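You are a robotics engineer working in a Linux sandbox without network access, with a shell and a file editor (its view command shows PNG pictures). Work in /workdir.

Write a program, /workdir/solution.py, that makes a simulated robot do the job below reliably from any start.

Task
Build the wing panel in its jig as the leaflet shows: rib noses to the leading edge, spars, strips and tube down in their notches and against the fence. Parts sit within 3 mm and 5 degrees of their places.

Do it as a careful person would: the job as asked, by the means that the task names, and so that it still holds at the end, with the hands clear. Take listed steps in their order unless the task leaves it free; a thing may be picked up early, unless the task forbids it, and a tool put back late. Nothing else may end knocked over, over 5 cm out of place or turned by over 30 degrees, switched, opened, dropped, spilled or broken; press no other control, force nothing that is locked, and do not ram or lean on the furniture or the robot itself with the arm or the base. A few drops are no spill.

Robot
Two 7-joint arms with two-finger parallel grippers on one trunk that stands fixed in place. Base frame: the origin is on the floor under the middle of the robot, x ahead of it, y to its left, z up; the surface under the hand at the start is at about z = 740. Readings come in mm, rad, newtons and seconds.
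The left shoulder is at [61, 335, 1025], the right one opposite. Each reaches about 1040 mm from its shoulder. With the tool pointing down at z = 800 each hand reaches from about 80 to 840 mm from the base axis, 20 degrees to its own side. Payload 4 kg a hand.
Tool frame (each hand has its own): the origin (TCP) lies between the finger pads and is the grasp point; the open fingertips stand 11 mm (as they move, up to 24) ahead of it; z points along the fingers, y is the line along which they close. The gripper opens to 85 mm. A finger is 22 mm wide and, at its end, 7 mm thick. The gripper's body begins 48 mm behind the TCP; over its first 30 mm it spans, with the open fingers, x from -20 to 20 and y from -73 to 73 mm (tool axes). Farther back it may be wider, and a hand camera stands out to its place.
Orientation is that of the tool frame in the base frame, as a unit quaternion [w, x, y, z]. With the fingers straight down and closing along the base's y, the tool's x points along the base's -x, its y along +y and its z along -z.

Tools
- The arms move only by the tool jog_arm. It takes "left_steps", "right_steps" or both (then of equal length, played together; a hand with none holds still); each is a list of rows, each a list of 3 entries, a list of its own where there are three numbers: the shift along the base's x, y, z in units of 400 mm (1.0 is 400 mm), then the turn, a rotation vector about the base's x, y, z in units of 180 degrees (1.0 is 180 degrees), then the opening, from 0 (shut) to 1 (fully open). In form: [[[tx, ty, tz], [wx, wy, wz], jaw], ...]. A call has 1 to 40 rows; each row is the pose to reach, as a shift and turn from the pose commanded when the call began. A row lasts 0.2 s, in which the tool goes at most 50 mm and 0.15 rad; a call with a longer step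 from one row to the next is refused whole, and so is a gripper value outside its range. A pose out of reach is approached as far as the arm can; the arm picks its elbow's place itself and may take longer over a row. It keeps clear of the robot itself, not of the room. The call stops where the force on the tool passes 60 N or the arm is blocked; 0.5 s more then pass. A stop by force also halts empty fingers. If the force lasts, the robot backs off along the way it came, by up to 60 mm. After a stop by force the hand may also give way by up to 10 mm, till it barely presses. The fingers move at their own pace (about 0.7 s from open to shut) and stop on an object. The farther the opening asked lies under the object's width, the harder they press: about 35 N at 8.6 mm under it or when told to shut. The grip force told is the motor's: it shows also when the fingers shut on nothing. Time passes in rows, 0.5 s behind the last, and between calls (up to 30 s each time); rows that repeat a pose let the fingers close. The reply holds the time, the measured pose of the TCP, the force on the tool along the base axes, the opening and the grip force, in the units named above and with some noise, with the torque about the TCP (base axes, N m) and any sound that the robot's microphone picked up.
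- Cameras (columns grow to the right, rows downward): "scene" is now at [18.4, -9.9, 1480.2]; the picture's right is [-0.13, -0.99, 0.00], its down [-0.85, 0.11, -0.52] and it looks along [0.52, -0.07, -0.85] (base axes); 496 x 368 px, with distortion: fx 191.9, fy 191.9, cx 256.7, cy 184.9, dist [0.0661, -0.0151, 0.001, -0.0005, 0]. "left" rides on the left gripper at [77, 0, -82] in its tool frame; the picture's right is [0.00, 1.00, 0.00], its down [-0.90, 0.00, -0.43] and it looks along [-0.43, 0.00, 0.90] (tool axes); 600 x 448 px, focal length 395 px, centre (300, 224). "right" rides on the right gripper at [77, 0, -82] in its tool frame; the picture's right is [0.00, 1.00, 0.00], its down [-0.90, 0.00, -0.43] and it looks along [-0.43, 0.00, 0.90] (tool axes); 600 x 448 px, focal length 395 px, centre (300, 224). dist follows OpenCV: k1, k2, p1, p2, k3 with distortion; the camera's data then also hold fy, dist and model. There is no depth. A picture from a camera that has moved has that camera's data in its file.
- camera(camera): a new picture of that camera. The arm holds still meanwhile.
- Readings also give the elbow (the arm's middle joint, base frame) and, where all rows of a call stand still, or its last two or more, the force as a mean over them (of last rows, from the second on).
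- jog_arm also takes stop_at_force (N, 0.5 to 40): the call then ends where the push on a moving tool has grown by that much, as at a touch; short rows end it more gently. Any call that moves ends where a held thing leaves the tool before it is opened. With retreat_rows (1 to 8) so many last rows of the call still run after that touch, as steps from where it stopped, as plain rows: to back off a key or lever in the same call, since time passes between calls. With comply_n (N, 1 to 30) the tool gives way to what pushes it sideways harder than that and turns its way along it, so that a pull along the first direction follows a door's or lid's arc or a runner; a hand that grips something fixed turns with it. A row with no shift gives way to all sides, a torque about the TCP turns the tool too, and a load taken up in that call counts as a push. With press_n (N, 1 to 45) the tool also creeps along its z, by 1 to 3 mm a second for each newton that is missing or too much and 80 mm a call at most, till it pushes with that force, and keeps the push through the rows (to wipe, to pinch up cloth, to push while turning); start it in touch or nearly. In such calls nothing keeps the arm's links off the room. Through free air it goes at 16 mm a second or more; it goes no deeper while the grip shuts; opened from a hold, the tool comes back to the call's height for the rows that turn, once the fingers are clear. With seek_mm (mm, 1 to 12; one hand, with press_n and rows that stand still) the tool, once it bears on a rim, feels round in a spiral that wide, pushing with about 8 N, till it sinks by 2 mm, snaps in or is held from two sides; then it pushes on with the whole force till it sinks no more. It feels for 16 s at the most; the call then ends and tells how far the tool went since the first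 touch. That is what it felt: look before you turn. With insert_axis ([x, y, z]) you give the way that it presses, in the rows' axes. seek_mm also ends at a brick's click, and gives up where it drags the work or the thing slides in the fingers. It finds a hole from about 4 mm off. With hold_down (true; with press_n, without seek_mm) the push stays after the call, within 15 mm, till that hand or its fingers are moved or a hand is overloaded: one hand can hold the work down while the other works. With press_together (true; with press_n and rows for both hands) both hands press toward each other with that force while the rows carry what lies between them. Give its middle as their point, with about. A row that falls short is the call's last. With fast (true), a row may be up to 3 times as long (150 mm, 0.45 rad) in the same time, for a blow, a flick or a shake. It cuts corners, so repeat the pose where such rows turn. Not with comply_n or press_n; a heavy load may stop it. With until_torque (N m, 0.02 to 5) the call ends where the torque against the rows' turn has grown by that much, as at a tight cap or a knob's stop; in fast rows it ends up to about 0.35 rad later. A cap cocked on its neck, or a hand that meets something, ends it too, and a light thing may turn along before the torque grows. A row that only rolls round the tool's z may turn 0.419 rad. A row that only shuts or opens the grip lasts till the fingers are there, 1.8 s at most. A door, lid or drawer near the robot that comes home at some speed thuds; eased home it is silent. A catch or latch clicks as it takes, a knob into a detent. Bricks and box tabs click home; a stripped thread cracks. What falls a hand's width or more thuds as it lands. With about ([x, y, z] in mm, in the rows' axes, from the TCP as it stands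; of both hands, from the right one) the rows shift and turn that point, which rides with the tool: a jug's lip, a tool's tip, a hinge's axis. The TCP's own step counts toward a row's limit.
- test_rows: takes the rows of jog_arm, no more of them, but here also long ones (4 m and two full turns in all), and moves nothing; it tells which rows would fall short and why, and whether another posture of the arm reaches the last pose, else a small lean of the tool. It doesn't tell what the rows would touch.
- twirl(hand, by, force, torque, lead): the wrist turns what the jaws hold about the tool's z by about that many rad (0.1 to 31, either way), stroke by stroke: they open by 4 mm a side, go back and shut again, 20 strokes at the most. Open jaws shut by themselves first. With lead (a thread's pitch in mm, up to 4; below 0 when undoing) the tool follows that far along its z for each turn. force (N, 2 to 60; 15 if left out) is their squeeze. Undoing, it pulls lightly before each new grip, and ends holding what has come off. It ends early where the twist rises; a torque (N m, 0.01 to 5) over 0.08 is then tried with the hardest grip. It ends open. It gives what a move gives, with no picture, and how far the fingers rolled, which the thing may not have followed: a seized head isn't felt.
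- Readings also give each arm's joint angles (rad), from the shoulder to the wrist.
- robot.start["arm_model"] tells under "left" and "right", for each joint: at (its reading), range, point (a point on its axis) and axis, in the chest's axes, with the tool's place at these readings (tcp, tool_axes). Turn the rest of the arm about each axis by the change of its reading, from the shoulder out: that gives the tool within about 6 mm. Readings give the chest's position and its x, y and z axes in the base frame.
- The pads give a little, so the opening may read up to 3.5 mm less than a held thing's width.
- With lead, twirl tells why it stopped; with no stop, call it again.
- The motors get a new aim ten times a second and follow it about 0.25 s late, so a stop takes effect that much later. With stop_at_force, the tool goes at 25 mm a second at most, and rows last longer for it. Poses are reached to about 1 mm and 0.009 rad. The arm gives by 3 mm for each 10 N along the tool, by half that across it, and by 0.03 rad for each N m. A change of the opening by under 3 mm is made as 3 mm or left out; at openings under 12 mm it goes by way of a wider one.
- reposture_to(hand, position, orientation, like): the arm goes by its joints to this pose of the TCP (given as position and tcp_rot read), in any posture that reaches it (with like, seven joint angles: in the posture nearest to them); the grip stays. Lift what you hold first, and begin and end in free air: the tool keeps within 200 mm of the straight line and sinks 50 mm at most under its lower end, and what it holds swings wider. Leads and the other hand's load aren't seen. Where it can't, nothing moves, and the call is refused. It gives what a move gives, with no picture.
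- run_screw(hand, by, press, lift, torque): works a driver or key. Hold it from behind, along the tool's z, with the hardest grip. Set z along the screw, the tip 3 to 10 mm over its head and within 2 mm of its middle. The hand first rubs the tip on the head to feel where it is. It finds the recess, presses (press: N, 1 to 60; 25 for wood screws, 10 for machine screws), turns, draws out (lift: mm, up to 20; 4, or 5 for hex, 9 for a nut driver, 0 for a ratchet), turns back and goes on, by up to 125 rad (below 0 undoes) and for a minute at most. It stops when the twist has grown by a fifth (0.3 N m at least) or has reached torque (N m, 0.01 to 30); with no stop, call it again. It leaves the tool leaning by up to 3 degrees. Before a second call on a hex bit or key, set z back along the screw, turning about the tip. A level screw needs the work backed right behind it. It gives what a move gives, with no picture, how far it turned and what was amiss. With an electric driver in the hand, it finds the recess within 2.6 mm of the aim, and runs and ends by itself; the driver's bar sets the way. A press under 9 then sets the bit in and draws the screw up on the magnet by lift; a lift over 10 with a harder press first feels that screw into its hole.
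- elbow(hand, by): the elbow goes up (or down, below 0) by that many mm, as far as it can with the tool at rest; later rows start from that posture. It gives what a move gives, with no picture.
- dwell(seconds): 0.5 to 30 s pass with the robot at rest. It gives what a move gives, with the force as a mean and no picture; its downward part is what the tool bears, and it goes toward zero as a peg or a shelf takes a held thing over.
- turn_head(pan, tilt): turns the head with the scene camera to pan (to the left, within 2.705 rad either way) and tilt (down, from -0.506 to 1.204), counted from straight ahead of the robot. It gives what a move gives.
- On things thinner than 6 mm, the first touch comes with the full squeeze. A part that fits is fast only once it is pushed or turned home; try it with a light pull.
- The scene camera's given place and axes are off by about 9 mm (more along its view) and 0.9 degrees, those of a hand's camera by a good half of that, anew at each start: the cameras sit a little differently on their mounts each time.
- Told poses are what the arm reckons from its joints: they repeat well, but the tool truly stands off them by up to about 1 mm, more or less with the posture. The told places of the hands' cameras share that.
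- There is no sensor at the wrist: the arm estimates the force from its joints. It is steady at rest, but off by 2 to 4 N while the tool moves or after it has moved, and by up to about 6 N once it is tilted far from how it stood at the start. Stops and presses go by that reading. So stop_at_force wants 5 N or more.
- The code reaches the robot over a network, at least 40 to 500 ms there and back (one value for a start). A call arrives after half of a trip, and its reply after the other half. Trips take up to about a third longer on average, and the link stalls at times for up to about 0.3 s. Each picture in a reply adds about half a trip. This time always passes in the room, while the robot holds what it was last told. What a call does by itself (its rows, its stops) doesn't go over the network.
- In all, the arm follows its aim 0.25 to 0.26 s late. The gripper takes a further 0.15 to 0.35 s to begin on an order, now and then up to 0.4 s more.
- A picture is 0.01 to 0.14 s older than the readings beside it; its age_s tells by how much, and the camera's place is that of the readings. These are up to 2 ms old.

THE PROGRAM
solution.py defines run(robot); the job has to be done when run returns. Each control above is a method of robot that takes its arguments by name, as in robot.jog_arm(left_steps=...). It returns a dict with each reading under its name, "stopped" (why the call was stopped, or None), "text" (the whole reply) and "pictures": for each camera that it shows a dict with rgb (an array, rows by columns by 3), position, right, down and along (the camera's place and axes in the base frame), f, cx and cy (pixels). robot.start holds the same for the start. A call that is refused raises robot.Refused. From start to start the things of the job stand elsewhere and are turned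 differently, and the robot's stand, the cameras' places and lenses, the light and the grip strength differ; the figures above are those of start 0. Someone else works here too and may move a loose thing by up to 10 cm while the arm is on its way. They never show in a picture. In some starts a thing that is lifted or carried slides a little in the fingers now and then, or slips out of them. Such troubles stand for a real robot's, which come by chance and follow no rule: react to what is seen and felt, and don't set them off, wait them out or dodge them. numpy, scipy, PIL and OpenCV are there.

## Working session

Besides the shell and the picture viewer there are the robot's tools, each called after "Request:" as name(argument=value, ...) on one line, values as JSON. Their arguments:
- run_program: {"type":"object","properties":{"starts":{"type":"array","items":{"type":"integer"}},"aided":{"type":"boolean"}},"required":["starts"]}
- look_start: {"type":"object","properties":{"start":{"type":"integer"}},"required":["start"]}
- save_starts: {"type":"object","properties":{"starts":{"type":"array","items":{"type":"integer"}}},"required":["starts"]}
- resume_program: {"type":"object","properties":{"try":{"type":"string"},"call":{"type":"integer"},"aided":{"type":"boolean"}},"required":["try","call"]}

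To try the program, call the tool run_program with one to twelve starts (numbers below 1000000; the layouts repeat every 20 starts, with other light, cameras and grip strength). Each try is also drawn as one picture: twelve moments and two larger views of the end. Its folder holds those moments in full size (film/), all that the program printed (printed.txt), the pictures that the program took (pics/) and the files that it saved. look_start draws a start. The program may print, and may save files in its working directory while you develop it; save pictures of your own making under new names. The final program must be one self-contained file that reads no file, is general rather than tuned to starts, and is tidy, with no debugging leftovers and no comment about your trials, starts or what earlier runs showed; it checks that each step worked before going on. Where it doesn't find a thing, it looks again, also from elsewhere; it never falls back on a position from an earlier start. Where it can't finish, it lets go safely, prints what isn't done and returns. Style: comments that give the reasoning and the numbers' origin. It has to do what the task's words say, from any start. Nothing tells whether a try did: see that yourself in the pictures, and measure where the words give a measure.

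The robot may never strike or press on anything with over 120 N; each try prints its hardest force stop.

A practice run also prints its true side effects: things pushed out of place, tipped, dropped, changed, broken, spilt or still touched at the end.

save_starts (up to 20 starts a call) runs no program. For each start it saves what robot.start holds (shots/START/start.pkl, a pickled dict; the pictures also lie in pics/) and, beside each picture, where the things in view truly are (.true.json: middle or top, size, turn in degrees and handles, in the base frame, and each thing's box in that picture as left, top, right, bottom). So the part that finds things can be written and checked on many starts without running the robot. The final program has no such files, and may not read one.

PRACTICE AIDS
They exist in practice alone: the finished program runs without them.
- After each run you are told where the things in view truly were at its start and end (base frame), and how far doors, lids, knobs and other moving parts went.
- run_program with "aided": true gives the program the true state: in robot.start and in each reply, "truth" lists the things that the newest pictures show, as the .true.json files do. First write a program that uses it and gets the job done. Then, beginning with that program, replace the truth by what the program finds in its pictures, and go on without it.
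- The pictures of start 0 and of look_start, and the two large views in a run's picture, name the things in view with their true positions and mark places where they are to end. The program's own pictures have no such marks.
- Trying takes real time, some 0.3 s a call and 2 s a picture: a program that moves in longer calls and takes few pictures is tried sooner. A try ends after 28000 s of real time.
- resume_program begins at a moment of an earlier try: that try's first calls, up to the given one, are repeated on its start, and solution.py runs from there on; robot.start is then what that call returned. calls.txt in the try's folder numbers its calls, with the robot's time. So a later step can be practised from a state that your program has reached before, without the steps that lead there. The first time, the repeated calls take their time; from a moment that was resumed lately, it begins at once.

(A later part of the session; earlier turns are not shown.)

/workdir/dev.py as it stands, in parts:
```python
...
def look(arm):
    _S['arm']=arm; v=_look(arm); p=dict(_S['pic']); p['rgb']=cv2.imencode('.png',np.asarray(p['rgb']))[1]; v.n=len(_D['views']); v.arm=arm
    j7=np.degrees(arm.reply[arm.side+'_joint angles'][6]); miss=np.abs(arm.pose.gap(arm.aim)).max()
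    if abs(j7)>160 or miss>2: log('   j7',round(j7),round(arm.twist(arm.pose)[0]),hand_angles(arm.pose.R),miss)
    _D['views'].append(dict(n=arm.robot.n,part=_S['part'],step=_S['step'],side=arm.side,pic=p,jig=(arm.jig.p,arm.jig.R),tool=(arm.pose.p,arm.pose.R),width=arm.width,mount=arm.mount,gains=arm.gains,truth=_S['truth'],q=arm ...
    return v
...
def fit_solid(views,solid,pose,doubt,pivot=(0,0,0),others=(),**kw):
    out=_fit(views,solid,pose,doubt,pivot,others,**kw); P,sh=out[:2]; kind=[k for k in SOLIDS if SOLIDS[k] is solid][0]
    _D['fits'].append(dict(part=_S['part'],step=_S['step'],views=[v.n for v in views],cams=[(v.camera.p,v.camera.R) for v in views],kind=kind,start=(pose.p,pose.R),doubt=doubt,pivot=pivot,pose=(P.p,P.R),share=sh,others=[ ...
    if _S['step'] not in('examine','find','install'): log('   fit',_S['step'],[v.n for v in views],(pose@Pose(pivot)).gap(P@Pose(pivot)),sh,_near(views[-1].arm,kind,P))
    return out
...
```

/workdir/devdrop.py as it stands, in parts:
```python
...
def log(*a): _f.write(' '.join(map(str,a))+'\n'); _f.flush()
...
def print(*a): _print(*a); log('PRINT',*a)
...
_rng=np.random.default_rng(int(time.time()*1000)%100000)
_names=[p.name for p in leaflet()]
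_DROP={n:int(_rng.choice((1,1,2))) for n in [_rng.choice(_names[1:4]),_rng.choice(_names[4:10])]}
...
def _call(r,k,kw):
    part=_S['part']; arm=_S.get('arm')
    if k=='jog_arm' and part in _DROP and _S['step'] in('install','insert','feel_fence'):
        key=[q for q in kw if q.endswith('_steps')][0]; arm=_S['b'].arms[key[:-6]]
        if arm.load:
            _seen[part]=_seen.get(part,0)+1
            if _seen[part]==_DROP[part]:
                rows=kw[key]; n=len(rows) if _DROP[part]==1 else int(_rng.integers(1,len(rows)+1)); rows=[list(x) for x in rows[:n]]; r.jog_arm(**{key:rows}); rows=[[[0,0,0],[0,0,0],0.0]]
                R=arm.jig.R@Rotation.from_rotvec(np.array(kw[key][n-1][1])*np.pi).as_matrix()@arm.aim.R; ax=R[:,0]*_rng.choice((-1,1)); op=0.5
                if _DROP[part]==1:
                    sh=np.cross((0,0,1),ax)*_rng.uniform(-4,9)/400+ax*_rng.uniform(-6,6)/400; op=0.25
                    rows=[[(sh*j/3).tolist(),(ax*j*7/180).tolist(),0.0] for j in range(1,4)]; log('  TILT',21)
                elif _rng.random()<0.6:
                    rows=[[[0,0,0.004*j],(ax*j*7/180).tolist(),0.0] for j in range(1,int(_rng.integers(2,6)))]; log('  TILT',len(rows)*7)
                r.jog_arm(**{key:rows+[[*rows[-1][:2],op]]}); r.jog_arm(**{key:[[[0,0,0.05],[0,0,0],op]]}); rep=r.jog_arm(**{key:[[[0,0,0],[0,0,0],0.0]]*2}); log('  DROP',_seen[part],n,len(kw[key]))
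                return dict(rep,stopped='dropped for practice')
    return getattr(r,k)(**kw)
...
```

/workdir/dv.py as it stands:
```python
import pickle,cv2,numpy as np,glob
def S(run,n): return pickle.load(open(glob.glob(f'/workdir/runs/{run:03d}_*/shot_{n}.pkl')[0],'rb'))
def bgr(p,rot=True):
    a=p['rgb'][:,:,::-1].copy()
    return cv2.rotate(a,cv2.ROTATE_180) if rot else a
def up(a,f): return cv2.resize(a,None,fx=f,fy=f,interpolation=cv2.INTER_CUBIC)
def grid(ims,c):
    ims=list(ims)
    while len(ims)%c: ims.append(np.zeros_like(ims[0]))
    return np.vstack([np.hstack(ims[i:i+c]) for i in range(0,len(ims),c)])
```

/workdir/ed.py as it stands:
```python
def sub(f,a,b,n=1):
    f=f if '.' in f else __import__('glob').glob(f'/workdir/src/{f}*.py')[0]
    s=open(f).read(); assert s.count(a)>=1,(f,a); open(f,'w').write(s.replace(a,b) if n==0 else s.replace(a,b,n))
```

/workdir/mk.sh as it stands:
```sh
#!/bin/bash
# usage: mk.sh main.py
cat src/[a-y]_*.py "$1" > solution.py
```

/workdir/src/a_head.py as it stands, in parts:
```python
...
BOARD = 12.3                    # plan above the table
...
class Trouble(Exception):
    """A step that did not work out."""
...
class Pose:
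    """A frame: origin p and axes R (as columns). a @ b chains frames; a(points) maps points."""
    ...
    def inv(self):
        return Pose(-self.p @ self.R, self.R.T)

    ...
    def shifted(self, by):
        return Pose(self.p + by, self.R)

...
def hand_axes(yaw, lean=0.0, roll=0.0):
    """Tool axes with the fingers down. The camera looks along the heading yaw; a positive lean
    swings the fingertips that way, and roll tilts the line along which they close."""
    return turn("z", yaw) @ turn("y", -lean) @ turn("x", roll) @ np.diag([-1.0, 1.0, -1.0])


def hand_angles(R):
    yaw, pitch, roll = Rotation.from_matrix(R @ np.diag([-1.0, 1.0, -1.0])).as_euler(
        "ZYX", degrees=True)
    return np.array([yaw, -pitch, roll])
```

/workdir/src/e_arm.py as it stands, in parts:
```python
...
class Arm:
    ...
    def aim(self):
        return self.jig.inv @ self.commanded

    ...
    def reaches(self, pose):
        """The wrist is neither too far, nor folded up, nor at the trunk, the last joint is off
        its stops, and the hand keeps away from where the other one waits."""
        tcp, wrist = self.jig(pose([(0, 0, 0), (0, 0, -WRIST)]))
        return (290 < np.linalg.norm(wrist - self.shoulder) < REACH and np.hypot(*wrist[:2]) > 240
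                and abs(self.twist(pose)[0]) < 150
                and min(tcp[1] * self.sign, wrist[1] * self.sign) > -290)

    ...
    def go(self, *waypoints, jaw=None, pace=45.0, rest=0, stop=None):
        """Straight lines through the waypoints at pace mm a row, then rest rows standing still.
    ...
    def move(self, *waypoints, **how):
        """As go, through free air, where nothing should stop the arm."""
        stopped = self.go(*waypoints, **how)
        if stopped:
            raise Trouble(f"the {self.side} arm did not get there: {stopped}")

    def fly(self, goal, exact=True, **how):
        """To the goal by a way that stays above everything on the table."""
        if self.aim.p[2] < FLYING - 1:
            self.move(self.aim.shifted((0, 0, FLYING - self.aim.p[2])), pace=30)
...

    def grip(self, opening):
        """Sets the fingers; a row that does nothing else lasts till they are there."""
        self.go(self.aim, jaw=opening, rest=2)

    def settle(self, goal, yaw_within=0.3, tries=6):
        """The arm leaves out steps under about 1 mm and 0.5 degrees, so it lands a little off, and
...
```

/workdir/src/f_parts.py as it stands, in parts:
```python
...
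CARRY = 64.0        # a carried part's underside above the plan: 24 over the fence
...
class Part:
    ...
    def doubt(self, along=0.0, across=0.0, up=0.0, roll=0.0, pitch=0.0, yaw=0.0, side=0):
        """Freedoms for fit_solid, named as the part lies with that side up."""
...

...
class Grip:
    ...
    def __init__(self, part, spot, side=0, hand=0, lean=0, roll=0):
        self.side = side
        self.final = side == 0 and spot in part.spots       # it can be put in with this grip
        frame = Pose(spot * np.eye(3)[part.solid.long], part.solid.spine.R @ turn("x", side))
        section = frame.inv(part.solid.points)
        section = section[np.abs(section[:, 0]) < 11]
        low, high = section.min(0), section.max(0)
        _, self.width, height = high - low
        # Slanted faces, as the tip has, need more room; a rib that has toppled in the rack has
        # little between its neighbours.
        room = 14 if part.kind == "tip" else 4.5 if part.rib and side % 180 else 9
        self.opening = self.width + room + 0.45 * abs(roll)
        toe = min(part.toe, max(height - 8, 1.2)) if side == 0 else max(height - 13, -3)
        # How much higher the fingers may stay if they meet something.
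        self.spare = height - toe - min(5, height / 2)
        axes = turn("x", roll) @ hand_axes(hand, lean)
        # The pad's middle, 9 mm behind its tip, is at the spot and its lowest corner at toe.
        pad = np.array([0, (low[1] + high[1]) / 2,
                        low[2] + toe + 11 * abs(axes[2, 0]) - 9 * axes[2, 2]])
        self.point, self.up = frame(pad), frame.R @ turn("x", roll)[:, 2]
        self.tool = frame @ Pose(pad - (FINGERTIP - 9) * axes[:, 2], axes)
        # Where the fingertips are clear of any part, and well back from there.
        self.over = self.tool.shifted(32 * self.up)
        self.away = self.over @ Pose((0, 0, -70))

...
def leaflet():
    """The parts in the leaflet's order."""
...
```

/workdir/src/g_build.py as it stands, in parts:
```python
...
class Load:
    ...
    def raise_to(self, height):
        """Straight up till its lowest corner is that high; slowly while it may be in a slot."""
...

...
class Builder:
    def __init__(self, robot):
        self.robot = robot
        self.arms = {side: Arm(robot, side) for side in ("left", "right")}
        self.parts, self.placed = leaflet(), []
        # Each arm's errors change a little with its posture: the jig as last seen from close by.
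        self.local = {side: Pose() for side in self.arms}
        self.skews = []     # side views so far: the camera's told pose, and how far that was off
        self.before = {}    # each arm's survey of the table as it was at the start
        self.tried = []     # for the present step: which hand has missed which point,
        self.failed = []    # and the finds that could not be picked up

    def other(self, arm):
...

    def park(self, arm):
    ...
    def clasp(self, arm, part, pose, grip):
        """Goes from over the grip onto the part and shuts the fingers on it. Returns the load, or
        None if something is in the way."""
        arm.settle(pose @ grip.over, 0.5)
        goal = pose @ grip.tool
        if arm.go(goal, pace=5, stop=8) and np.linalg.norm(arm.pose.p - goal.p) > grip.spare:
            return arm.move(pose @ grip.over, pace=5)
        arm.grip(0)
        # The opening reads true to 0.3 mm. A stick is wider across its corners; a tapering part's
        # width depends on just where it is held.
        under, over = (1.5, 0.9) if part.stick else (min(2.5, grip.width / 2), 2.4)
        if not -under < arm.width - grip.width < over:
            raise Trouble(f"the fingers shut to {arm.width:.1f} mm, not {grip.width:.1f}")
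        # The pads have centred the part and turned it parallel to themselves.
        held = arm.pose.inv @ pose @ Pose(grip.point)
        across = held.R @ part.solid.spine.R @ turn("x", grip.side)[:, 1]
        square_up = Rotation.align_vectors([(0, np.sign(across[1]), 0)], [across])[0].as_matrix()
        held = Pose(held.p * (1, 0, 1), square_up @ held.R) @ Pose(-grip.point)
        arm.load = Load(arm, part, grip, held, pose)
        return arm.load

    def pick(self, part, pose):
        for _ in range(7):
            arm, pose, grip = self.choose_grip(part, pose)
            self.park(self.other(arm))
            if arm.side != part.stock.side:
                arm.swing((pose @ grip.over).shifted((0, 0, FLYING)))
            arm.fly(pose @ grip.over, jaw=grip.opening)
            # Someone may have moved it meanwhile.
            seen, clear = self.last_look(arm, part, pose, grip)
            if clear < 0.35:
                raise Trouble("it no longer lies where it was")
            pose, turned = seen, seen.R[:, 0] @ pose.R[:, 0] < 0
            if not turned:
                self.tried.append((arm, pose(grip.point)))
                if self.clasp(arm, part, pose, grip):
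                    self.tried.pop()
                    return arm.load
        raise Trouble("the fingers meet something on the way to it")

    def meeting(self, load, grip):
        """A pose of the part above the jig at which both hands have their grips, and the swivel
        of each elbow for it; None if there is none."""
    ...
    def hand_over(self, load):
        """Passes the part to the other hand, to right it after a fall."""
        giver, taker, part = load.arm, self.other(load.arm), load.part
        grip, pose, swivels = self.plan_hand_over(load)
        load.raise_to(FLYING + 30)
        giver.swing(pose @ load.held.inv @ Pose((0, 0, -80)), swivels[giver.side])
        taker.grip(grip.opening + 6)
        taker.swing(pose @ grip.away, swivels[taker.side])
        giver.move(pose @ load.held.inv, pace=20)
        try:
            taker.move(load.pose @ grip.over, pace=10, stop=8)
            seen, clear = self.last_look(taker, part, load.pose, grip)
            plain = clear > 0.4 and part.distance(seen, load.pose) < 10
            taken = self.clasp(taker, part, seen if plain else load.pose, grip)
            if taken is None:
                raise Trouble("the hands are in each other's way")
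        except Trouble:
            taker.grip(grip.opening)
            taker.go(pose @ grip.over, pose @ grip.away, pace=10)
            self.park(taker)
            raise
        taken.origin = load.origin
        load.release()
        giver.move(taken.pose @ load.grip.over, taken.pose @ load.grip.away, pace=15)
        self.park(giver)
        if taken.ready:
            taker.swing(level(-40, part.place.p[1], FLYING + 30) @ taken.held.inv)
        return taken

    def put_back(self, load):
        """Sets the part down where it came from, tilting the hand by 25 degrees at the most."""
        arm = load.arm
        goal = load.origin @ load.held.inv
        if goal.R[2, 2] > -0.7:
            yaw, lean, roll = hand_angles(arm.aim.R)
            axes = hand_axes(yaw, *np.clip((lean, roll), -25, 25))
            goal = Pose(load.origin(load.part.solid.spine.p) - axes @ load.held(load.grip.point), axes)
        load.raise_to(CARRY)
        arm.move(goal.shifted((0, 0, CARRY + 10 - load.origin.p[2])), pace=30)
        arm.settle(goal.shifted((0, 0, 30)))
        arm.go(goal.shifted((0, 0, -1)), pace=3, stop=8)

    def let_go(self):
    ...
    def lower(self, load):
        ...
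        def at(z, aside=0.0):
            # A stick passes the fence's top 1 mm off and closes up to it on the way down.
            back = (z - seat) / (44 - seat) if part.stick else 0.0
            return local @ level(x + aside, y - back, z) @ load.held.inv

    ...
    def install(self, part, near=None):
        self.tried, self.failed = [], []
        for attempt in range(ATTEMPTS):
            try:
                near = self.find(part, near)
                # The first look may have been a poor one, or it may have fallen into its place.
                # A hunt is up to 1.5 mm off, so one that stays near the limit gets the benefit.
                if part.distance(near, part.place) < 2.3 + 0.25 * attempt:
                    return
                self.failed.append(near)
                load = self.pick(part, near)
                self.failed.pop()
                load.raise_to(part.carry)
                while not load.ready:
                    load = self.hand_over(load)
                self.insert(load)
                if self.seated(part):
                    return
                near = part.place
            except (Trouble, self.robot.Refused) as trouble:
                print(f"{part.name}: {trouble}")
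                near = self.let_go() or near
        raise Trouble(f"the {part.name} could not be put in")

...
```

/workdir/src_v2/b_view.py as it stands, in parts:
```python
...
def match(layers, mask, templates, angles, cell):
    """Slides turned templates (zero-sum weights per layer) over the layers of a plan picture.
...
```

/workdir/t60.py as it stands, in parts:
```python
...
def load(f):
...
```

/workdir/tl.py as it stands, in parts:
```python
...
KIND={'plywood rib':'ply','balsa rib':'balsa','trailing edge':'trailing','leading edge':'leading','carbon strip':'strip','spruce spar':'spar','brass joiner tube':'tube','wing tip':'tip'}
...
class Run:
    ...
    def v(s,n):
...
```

```bash
cd /workdir; python t65.py $(ls runs | grep -E '^02[0-4]') 2>&1 | awk '/rib/{print}' | sed -E 's/ +/ /g' | grep -v "stop \[" | cut -c1-150 | head -40; echo; python t65.py $(ls runs | grep -E '^02[0-4]') 2>&1 | sed -E 's/ +/ /g' | grep "stop \[" | awk -F'-> ' '{split($2,a," "); split($1,b,"open "); if (b[2]+0-a[1]>2) print}' | cut -c1-160 | head -30
```

```text
 489 r rib [ 13. -377. 12.] up [-0. 0.42 0.91] spot [37.9 0.2 13.7] tip z 24.3 open 11.9 -> 6.1 F [0.8, -2.0, 0.1] [764.0, 790.0] 26
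 522 r rib [ 14. -376. 11.] up [-0. 0.26 0.97] spot [-11.8 -0.5 13.8] tip z 24.1 open 11.9 -> 6.1 F [-1.3, -1.6, 0.9] [763.0, 791.0] 16
 555 r rib [ 14. -375. 11.] up [0. 0.29 0.96] spot [12.8 0. 13.4] tip z 24.2 open 12.2 -> 6.1 F [-0.6, -1.3, 0.0] [763.0, 790.0] 18
 630 r rib [ 14. -373. 11.] up [0. 0.26 0.97] spot [38.1 -0.2 13.4] tip z 23.9 open 11.9 -> 6.1 F [-2.2, -1.5, -0.6] [763.0, 790.0] 16
 782 r rib [-120. 84. -2.] up [ 0. -0.27 0.96] spot [13.3 0.7 13.9] tip z 11.2 open 12.2 -> 0.0 F [-0.5, -1.3, -0.6] [762.0, 780.0] 54
 817 r rib [-117. 12. -7.] up [0. 0.57 0.82] spot [13. -1.4 13.8] tip z 3.5 open 16.3 -> 0.0 F [-0.3, -1.2, 0.3] [762.0, 780.0] 54
 852 r rib [-119. -0. -5.] up [-0. 0.63 0.78] spot [38. -2.4 14.1] tip z 4.9 open 18.7 -> 0.0 F [-0.5, -0.4, -0.2] [762.0, 780.0] 54
 955 r rib [-119. 15. -4.] up [-0. 0.59 0.81] spot [12.5 -1.7 13.4] tip z 5.7 open 17.3 -> 0.0 F [-1.3, -1.0, 1.1] [771.0, 774.0] 90
 990 r rib [-119. 7. -4.] up [0. 0.63 0.78] spot [38.4 -1.9 14.1] tip z 5.5 open 18.7 -> 0.0 F [0.0, -1.1, 0.1] [771.0, 774.0] 90
 1100 r rib [-118. 34. -4.] up [-0.01 0.58 0.81] spot [12.5 -1.7 14. ] tip z 6.0 open 16.3 -> 0.0 F [-1.2, 0.4, 0.1] [771.0, 774.0] 90
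 1221 r rib [-259. -357. -14.] up [-0.01 -0.4 0.92] spot [13. -0.1 14.1] tip z -0.9 open 11.9 -> 0.0 F [-0.7, -1.7, -0.6] [756.0, 783.0] 13
 1472 r rib [-119. 11. -4.] up [-0. 0.58 0.82] spot [12.7 -1.7 13.9] tip z 6.0 open 17.3 -> 0.0 F [-0.9, -0.1, 0.1] [771.0, 774.0] 90
 1507 r rib [-119. 16. -4.] up [-0. 0.59 0.81] spot [38.3 -1.7 14.1] tip z 6.4 open 16.7 -> 0.0 F [1.0, -0.6, 1.7] [771.0, 774.0] 90
 1543 r rib [-118. -12. -6.] up [0. 0.57 0.82] spot [38. -2. 13.5] tip z 4.1 open 16.0 -> 0.0 F [-0.2, 0.1, 2.5] [771.0, 774.0] 90
 1834 r rib [ 13. -209. -12.] up [-0. 0.34 0.94] spot [38.1 -0.1 14.5] tip z 1.5 open 11.9 -> 2.7 F [1.2, 0.4, 2.1] [740.0, 766.0] 20
 1992 r rib [ 13. -209. -12.] up [-0. 0.34 0.94] spot [13.1 -0.2 14.9] tip z 1.8 open 12.2 -> 2.7 F [0.8, 0.3, 1.8] [740.0, 766.0] 21
 2064 r rib [ 13. -210. -12.] up [-0. 0.34 0.94] spot [37.9 0.1 15.1] tip z 1.9 open 11.9 -> 2.7 F [-0.5, -1.8, 2.5] [740.0, 766.0] 20
 383 l rib [-126. -223. -2.] up [-0. 1. 0.01] spot [-0.2 -0.2 15.1] tip z -1.9 open 36.8 -> 0.0 F [-2.1, 1.6, 7.0] [756.0, 783.0] 4
 199 l rib [-12. 60. 21.] up [ 0.01 -1. -0.06] spot [-0. 4.7 13.9] tip z 15.6 open 36.4 -> 26.8 F [-0.8, -1.2, 1.0] [771.0, 774.0] 90
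 577 r rib [ -50. -418. 12.] up [-0. 1. 0.04] spot [56.9 -1.4 11.9] tip z 11.5 open 33.6 -> 28.0 F [-1.9, 0.0, 5.3] [764.0, 767.0] 90
 167 l rib [ -23. -213. -0.] up [0.15 0.98 0.14] spot [18.6 -0.5 13.9] tip z 3.7 open 35.9 -> 12.4 F [-1.0, 2.1, 8.0] [740.0, 769.0] 82
 297 l rib [ -23. -213. -1.] up [0.15 0.98 0.15] spot [-0.6 -5.5 11. ] tip z -4.5 open 36.8 -> 5.2 F [-4.3, 3.1, 1.0] [740.0, 786.0] 12
 598 r rib [ 7. -225. -11.] up [ 0. 1. -0.] spot [-55.9 -2.1 9.1] tip z -13.2 open 26.0 -> 16.8 F [-0.1, -1.5, 7.6] [740.0, 743.0] 90
 794 r rib [ -21. -378. -0.] up [-0. -0.35 0.94] spot [37.7 -0.2 13.9] tip z 12.6 open 12.5 -> 0.0 F [0.4, 0.7, 0.9] [740.0, 767.0] 0
 185 r rib [-127. -418. 12.] up [-0. 0.38 0.92] spot [12.6 -0.3 14.2] tip z 24.8 open 11.7 -> 6.0 F [2.2, 1.6, 2.8] [764.0, 790.0] 23
 280 r rib [-127. -417. 11.] up [0. 0.28 0.96] spot [38.6 0. 13.8] tip z 24.5 open 12.0 -> 6.0 F [0.7, 1.9, 3.0] [763.0, 790.0] 17
 533 r rib [-126. -414. 11.] up [0. 0.31 0.95] spot [62. -0.6 13.6] tip z 24.1 open 12.3 -> 6.0 F [1.0, 1.2, 1.1] [763.0, 790.0] 18
 304 r rib [ -0. -358. 13.] up [0. 1. 0.03] spot [-63.2 -1. 7.3] tip z 11.9 open 20.1 -> 15.3 F [-2.7, -2.0, 5.3] [764.0, 767.0] 90
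 187 r rib [ -7. -406. 13.] up [-0. -1. -0.01] spot [-62.7 2.1 7.9] tip z 11.4 open 19.9 -> 15.1 F [-2.3, 2.4, 8.1] [764.0, 767.0] 90
 221 r rib [ -9. -374. 14.] up [-0.01 1. -0.02] spot [-63.1 -5.2 7. ] tip z 8.7 open 19.9 -> 17.5 F [-1.5, 0.1, -0.2] [764.0, 767.0] 90
 316 r rib [ -8. -374. 14.] up [-0.01 1. -0.02] spot [-21. -5. 11.6] tip z 8.6 open 28.3 -> 26.9 F [-1.3, 2.4, 1.9] [764.0, 767.0] 90
 599 l rib [-179. -123. 2.] up [-0. 1. -0.01] spot [-63.3 -5.1 7.6] tip z -3.0 open 19.7 -> 14.9 F [-0.8, 0.6, 0.9] [752.0, 755.0] 90
 634 l rib [-177. -96. 6.] up [0.16 0.99 0. ] spot [-63.6 -4.1 7.6] tip z -8.5 open 19.9 -> 14.9 F [-0.8, 0.8, 1.6] [743.0, 776.0] 89
 306 r rib [ 57. -326. 13.] up [-0. 1. 0.01] spot [-62.6 -1.7 6.6] tip z 11.2 open 19.2 -> 15.1 F [-1.2, 1.6, 6.5] [764.0, 768.0] 90
 370 r rib [ 10. -285. 21.] up [-0.03 -0.96 -0.27] spot [-62.9 4.7 7.6] tip z 16.6 open 19.2 -> 14.9 F [-0.3, 1.6, 1.7] [763.0, 778.0] 105
 603 r rib [ 58. -343. 13.] up [-0. 1. 0.01] spot [-63. -1.5 7.6] tip z 11.1 open 20.0 -> 14.9 F [-0.7, 0.7, 7.1] [764.0, 767.0] 90
 782 l rib [ 13. -181. 10.] up [-0. -0.88 0.47] spot [ 3.9 -0.5 12.8] tip z 16.6 open 33.5 -> 25.9 F [-1.1, -5.0, 0.0] [762.0, 778.0] 64
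 194 r rib [ 72. -431. 13.] up [-0. -1. 0.] spot [-62.6 1.3 7.8] tip z 11.8 open 19.3 -> 15.1 F [-2.5, 1.4, 7.5] [764.0, 767.0] 90

 1764 r rib [ 13. -209. -12.] up [-0. 0.33 0.94] spot [12.9 -0.1 16.3] tip z 3.1 open 11.6 -> 2.7 F [0.7, -1.2, 1.1] stop [740.0, 766.0] 20
 1906 r rib [ 13. -210. -12.] up [-0. 0.34 0.94] spot [-11.8 -0.2 16.6] tip z 3.2 open 11.9 -> 2.7 F [0.6, 0.5, 1.3] stop [740.0, 766.0] 21
 2146 r rib [ 13. -210. -12.] up [0. 0.34 0.94] spot [-11.7 -0.5 16.5] tip z 3.3 open 11.6 -> 2.7 F [0.4, -0.4, 1.6] stop [740.0, 766.0] 21
 2216 r rib [ 12. -210. -12.] up [-0. 0.35 0.94] spot [13.1 -0.1 16.6] tip z 3.4 open 12.2 -> 2.7 F [-0.3, 0.0, 0.4] stop [740.0, 766.0] 22
 308 r rib [ -75. -261. 14.] up [-0.28 0.96 0.01] spot [18.3 -2.2 13.9] tip z 7.1 open 36.8 -> 31.2 F [1.3, 1.2, 5.3] stop [740.0, 790.0] 92
 398 r rib [ -99. -474. -12.] up [0. 1. 0.02] spot [-0.6 -2.1 13.6] tip z -13.9 open 36.7 -> 26.4 F [0.8, -0.7, 2.1] stop [740.0, 743.0] 90
 749 r rib [-162. -320. -2.] up [0. 0.5 0.86] spot [13. -0.1 21.7] tip z 16.6 open 14.5 -> 0.0 F [0.5, -1.4, 2.7] stop [740.0, 767.0] 0
 149 r rib [ -78. -297. 13.] up [ 0. -1. -0.] spot [-63.5 0.4 7. ] tip z 12.4 open 19.9 -> 0.0 F [-0.4, 0.7, 1.2] stop [764.0, 767.0] 90
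 844 r rib [ -77. -300. 12.] up [ 0. -1. 0.01] spot [-63.7 0.1 7.8] tip z 12.0 open 19.6 -> 0.0 F [-0.2, 0.3, 0.1] stop [764.0, 767.0] 90
 335 r rib [ 0. -359. 12.] up [0. 1. 0.03] spot [-62.7 -0.4 7.5] tip z 12.1 open 20.1 -> 0.0 F [-1.5, -1.9, -1.1] stop [764.0, 767.0] 90
 182 r rib [ 56. -327. 12.] up [-0. 1. 0.03] spot [-63.3 -0.6 7.7] tip z 11.8 open 19.7 -> 0.0 F [-0.4, 1.1, 0.9] stop [764.0, 767.0] 90
 470 r rib [ 66. -391. 13.] up [ 0. -1. 0.] spot [-63.1 0.7 7.5] tip z 11.9 open 19.6 -> 14.8 F [-0.3, -2.5, 4.3] stop [764.0, 767.0] 90
 302 r rib [ -72. -360. 13.] up [0. 1. 0.01] spot [-63.2 -1.9 7.9] tip z 11.2 open 19.2 -> 14.8 F [0.6, -2.7, 4.6] stop [764.0, 767.0] 90
```

```bash
cd /workdir; cat > t66.py <<'E'
from tl import *
import sys,collections
E=collections.defaultdict(list); TL=collections.defaultdict(list)
for pat in sys.argv[1:]:
  for f in sorted(glob.glob(f'runs/{pat}/data.pkl')):
    r=Run(f.split('/')[-2])
    J=Pose(*[v for v in r.views if v['side']=='left'][-1]['jig']); T=[c['truth'] for c in r.calls if c['truth']]
    if not T: continue
    T=max(T[-25:][::-1],key=len); D={}
    for p in leaflet():
        c=p.place((p.solid.box[0]+p.solid.box[1])/2); C=[t for t in T if KIND.get(t['name'])==p.kind]
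        if not C: continue
        t=min(C,key=lambda t:np.linalg.norm(J.inv(t['centre'])-c)); d=J.inv(t['centre'])-c
        if np.linalg.norm(d)<6: D[p.name]=d; TL[p.name].append(t['tilt'])
    R=[d for n,d in D.items() if n.startswith('rib')]
    if len(R)<9: continue
    for n,d in D.items(): E[n].append(d-np.mean(R,0))
for n,d in E.items(): d=np.array(d); print(n,len(d),d.mean(0),d.std(0),'ymin/max',d[:,1].min().round(1),d[:,1].max().round(1),'tilt',np.bincount(np.array(TL[n],int)))
E
python t66.py '018*' '02[2-4]*'; python - <<'E'
import json,glob
f=sorted(glob.glob('/workdir/shots/0/pics/*.true.json'))[0]; d=json.load(open(f)); print(d.keys() if isinstance(d,dict) else '', str(d)[:600])
E
```

```text
dict_keys(['time_s', 'things']) {'time_s': 0.0, 'things': [{'name': 'plywood rib', 'centre': [519.0, -417.0, 769.0], 'size': [3.0, 150.0, 27.0], 'yaw': -99.0, 'tilt': 0, 'foot_top_z': [756.0, 783.0]}, {'name': 'plywood rib', 'centre': [540.0, -281.0, 769.0], 'size': [3.0, 150.0, 27.0], 'yaw': -99.0, 'tilt': 0, 'foot_top_z': [756.0, 783.0]}, {'name': 'plywood rib', 'centre': [529.0, -349.0, 769.0], 'size': [3.0, 150.0, 27.0], 'yaw': -99.0, 'tilt': 0, 'foot_top_z': [756.0, 783.0]}, {'name': 'balsa rib', 'centre': [543.0, -258.0, 769.0], 'size': [3.0, 150.0, 27.0], 'yaw': -99.0, 'tilt': 0, 'foot_top_z': [756.0, 783.0]}, {'name'Traceback (most recent call last):
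  File "/workdir/t66.py", line 7, in <module>
    J=Pose(*[v for v in r.views if v['side']=='left'][-1]['jig']); T=[c['truth'] for c in r.calls if c['truth']]
            ~~~~~~~~~~~~~~~~~~~~~~~~~~~~~~~~~~~~~~~~~^^^^
IndexError: list index out of range
```

```bash
cd /workdir; sed -i 's/^    J=Pose(\*\[v for v in r.views if v\[.side.\]==.left.\]/    if len(r.views)<50: continue\n&/' t66.py; python t66.py '018*' '02[2-4]*'
```

```text
lower spar 28 [-0.11 -1.07  0.73] [0.24 0.59 0.05] ymin/max -2.5 -0.4 tilt [37  0  1]
rib 1 28 [ 0.14 -0.06  0.02] [0.52 0.11 0.17] ymin/max -0.4 0.0 tilt [37  1]
rib 2 28 [ 0.15 -0.02 -0.02] [0.46 0.21 0.05] ymin/max -0.4 0.9 tilt [38]
rib 3 28 [ 0.1   0.05 -0.02] [0.42 0.27 0.05] ymin/max -0.4 0.9 tilt [32]
rib 4 28 [-0.03 -0.02 -0.02] [0.31 0.14 0.05] ymin/max -0.3 0.6 tilt [32]
rib 5 28 [-0.12  0.01 -0.02] [0.24 0.22 0.05] ymin/max -0.3 0.9 tilt [32]
rib 6 28 [-0.06  0.01 -0.02] [0.27 0.18 0.05] ymin/max -0.2 0.7 tilt [32]
rib 7 28 [-0.04  0.05 -0.02] [0.32 0.22 0.05] ymin/max -0.1 0.8 tilt [32]
rib 8 28 [-0.06 -0.02  0.02] [0.37 0.21 0.15] ymin/max -0.4 0.9 tilt [31  1]
rib 9 28 [-0.08  0.01  0.09] [0.42 0.27 0.27] ymin/max -0.4 0.9 tilt [23  3  2]
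leading edge 28 [ 0.56 -0.88  0.73] [0.41 0.5  0.05] ymin/max -2.0 -0.1 tilt [30]
trailing edge 26 [-0.08 -0.89  0.23] [0.21 0.54 0.05] ymin/max -1.9 -0.3 tilt [28]
joiner tube 23 [ 0.19 -1.55  0.73] [0.52 0.65 0.06] ymin/max -2.5 -0.5 tilt [24]
top spar 24 [ 0.02 -0.81  0.03] [0.32 0.43 0.06] ymin/max -1.6 -0.4 tilt [25]
front strip 26 [ 0.06 -0.91  0.43] [0.35 0.42 0.05] ymin/max -1.7 -0.5 tilt [27]
rear strip 25 [-0.03 -0.93  0.43] [0.41 0.53 0.05] ymin/max -1.9 -0.4 tilt [26]
```

```bash
cd /workdir; python - <<'E'
import json,glob
S={}
for f in sorted(glob.glob('/workdir/shots/0/pics/*.true.json')):
    for t in json.load(open(f))['things']: S[t['name']]=t['size']
print(S)
E
grep -h "^   lower" runs/02[2-4]*/log.txt | wc -l
python - <<'E'
import glob,re,collections,numpy as np
D=collections.defaultdict(list)
for f in glob.glob('/workdir/runs/02[2-4]*/log.txt'):
    part=None
    for l in open(f):
        m=re.match(r'\d+s call \d+ (.*)',l)
        if m: part=m.group(1)
        m=re.match(r'   lower \d+ (\S+) \[(.*?)\] \[(.*?)\] \S+ T\[(.*?)\]',l)
        if m and float(m.group(1))<4 and not part.startswith('rib'): D[part].append(np.r_[np.fromstring(m.group(2),sep=' ')[:3],np.fromstring(m.group(3),sep=','),np.fromstring(m.group(4),sep=' ')])
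np.set_printoptions(precision=2,suppress=True,linewidth=200)
for k,v in D.items(): v=np.array(v); print(k,len(v),np.median(v,0),v[:,:3].std(0))
E
```

```text
{'plywood rib': [3.0, 150.0, 27.0], 'balsa rib': [3.0, 150.0, 27.0], 'trailing edge': [330.0, 25.0, 9.0], 'leading edge': [330.0, 12.0, 14.0], 'carbon strip': [330.0, 6.0, 6.0], 'spruce spar': [330.0, 8.0, 8.0], 'brass joiner tube': [100.0, 8.0, 8.0]}
355
lower spar 26 [-0.02 -0.08  3.39  0.   -0.35  0.75  0.1  -0.7   0.25] [0.23 0.25 1.58]
leading edge 18 [ 0.65 -0.29 -0.18  0.2  -0.4   1.35 -0.05 -0.05  0.45] [0.38 0.41 1.2 ]
trailing edge 17 [ 0.01 -0.09  0.18 -0.6  -0.1   1.9  -0.2  -0.4   0.7 ] [0.29 0.36 1.41]
joiner tube 15 [ 0.2  -0.42  0.24  0.1   0.2   1.4   0.4  -0.7  -0.1 ] [0.37 0.24 1.22]
top spar 16 [ 0.12 -0.3  -0.29 -0.15  0.15  0.85 -0.15 -0.5  -0.25] [0.25 0.48 1.31]
front strip 16 [ 0.46 -0.18 -1.08 -0.5   0.3   2.05  0.15 -0.65  1.2 ] [0.45 0.29 1.88]
rear strip 14 [-0.04 -0.4  -1.49 -0.2  -0.4   1.65  0.15 -0.8   1.2 ] [0.24 0.31 1.19]
```

```bash
cd /workdir; cp -r src src_v3; cat > e1.py <<'E'
from ed import sub
sub('f_','''        room = 14 if part.kind == "tip" else 4.5 if part.rib and side % 180 else 9
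''','''        room = 14 if part.kind == "tip" else 4.5 if self.flat else 9
''')
sub('f_','''        self.final = side == 0 and spot in part.spots       # it can be put in with this grip
''','''        self.final = side == 0 and spot in part.spots       # it can be put in with this grip
        self.flat = part.rib and side % 180 != 0            # a toppled rib, taken by its edges
''')
sub('g_','''        self.failed = []    # and the finds that could not be picked up
''','''        self.failed = []    # the finds that could not be picked up,
        self.shoved = False     # and whether one has been pushed to where there is more room
''')
sub('g_','''        if arm.go(goal, pace=5, stop=8) and np.linalg.norm(arm.pose.p - goal.p) > grip.spare:
            return arm.move(pose @ grip.over, pace=5)
        arm.grip(0)
''','''        up = pose.R @ grip.up
        if arm.go(goal, pace=5, stop=8):
            if (arm.pose.p - goal.p) @ up > grip.spare:
                return arm.move(pose @ grip.over, pace=5)
            # The pads catch an edge of 3 mm only while the fingers bear on what it lies on.
            if grip.flat:
                arm.go(arm.aim.shifted(-2 * up))
        arm.grip(0)
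        if part.rib and not grip.flat and arm.width > 5:
            # Two ribs: this one is out of its slot and leans on the other. It stands the taller.
            arm.grip(grip.opening)
            arm.move(goal.shifted(0.85 * grip.spare * up))
            arm.grip(0)
''')
sub('g_','''    def pick(self, part, pose):
''','''    def shove(self, arm, pose, grip):
        """Pushes a flat rib lengthwise, so that its tail stands out beyond the ribs beside it. The
        shut fingers come down 4 mm ahead of its nose, which overhangs the comb by 23 mm."""
        self.shoved = True
        ahead = pose @ Pose(((90, 0, 11) - grip.point) * (1, 0, 1))
        arm.fly(ahead @ grip.over, jaw=0)
        arm.go(ahead @ grip.tool, pace=5, stop=8)
        if (arm.pose.p - (ahead @ grip.tool).p)[2] < grip.spare:
            arm.go(arm.aim.shifted(-27 * pose.R[:, 0]), pace=3, stop=8)

    def pick(self, part, pose):
''')
sub('g_','''                    self.tried.pop()
                    return arm.load
''','''                    self.tried.pop()
                    return arm.load
                if grip.flat and not self.shoved:
                    self.shove(arm, pose, grip)
                    raise Trouble("it lay too near another rib")
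''')
sub('g_','''        giver, taker, part = load.arm, self.other(load.arm), load.part
''','''        giver, taker, part = load.arm, self.other(load.arm), load.part
        if load.grip.flat:
            # The rib tapers, so it may have swung round as the fingers shut.
            seen, clear = fit_solid([giver.look()], part.solid, load.pose,
                                    part.doubt(3, 2, yaw=12, side=90), load.grip.point)
            if clear[0] > 0.4:
                load.held = giver.pose.inv @ seen
''')
sub('g_','''        """Sets the part down where it came from, tilting the hand by 25 degrees at the most."""
        arm = load.arm
        goal = load.origin @ load.held.inv
        if goal.R[2, 2] > -0.7:
            yaw, lean, roll = hand_angles(arm.aim.R)
            axes = hand_axes(yaw, *np.clip((lean, roll), -25, 25))
            goal = Pose(load.origin(load.part.solid.spine.p) - axes @ load.held(load.grip.point), axes)
        load.raise_to(CARRY)
        arm.move(goal.shifted((0, 0, CARRY + 10 - load.origin.p[2])), pace=30)
        arm.settle(goal.shifted((0, 0, 30)))
        arm.go(goal.shifted((0, 0, -1)), pace=3, stop=8)
''','''        """Sets the part down where it came from. If this hand cannot, it lays it on the table
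        before the board, with the fingers about upright."""
        arm, solid, pose = load.arm, load.part.solid, load.origin
        self.park(self.other(arm))
        if (pose @ load.held.inv).R[2, 2] > -0.7 or not arm.reaches(pose @ load.held.inv):
            yaw, lean, roll = hand_angles(arm.aim.R)
            pose = Pose(R=hand_axes(yaw, *np.clip((lean, roll), -15, 15))) @ load.held
            x, y, _ = pose(solid.spine.p)
            pose = pose.shifted((-180 - x, 100 * arm.sign - y, -BOARD - pose(solid.corners)[:, 2].min()))
        goal = pose @ load.held.inv
        load.raise_to(CARRY)
        arm.move(goal.shifted((0, 0, CARRY + BOARD)), pace=30)
        arm.settle(goal.shifted((0, 0, 30)))
        arm.go(goal.shifted((0, 0, -1)), pace=3, stop=8)
''')
sub('g_','''            # A stick passes the fence's top 1 mm off and closes up to it on the way down.
            back = (z - seat) / (44 - seat) if part.stick else 0.0
''','''            # A stick passes the fence's top 2 mm off and closes up to it on the way down. The
            # fence was felt about half a millimetre early, as the hand gives way after a touch.
            back = np.interp(z, (seat, 44), (-0.4, 1.8)) if part.stick else 0.0
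''')
sub('g_','''        self.tried, self.failed = [], []
''','''        self.tried, self.failed, self.shoved = [], [], False
''')
E
python e1.py; ./mk.sh dev.py; python -c "import solution"; awk 'length>100' src/*.py | wc -l
```

```text
14
```

```bash
cd /workdir; python - <<'E'
from ed import sub
sub('g_','back = np.interp(z, (seat, 44), (-0.4, 1.8)) if part.stick else 0.0','back = 2.2 * (z - seat) / (44 - seat) - 0.4 if part.stick else 0.0')
E
cat > drop3.py <<'E'

# ---- development: only the ply ribs; one topples in the rack, one falls over the jig ----
_DROP.clear(); _k=int(_rng.integers(1,3)); _DROP[_names[_k]]=1; _DROP[_names[_k+1]]=3; _END=True
_leaflet=leaflet
def leaflet(): return _leaflet()[:4]
E
sed -i 's/n=len(rows) if _DROP\[part\]==1 else/n=len(rows) if _DROP[part]==1 or globals().get("_END") else/' drop2.py
(cat dev.py; echo "NDROP=1"; cat drop2.py drop3.py; echo "ATTEMPTS=6") > devdrop.py; ./mk.sh devdrop.py; python -c "import solution"
```

```text
(no output)
```

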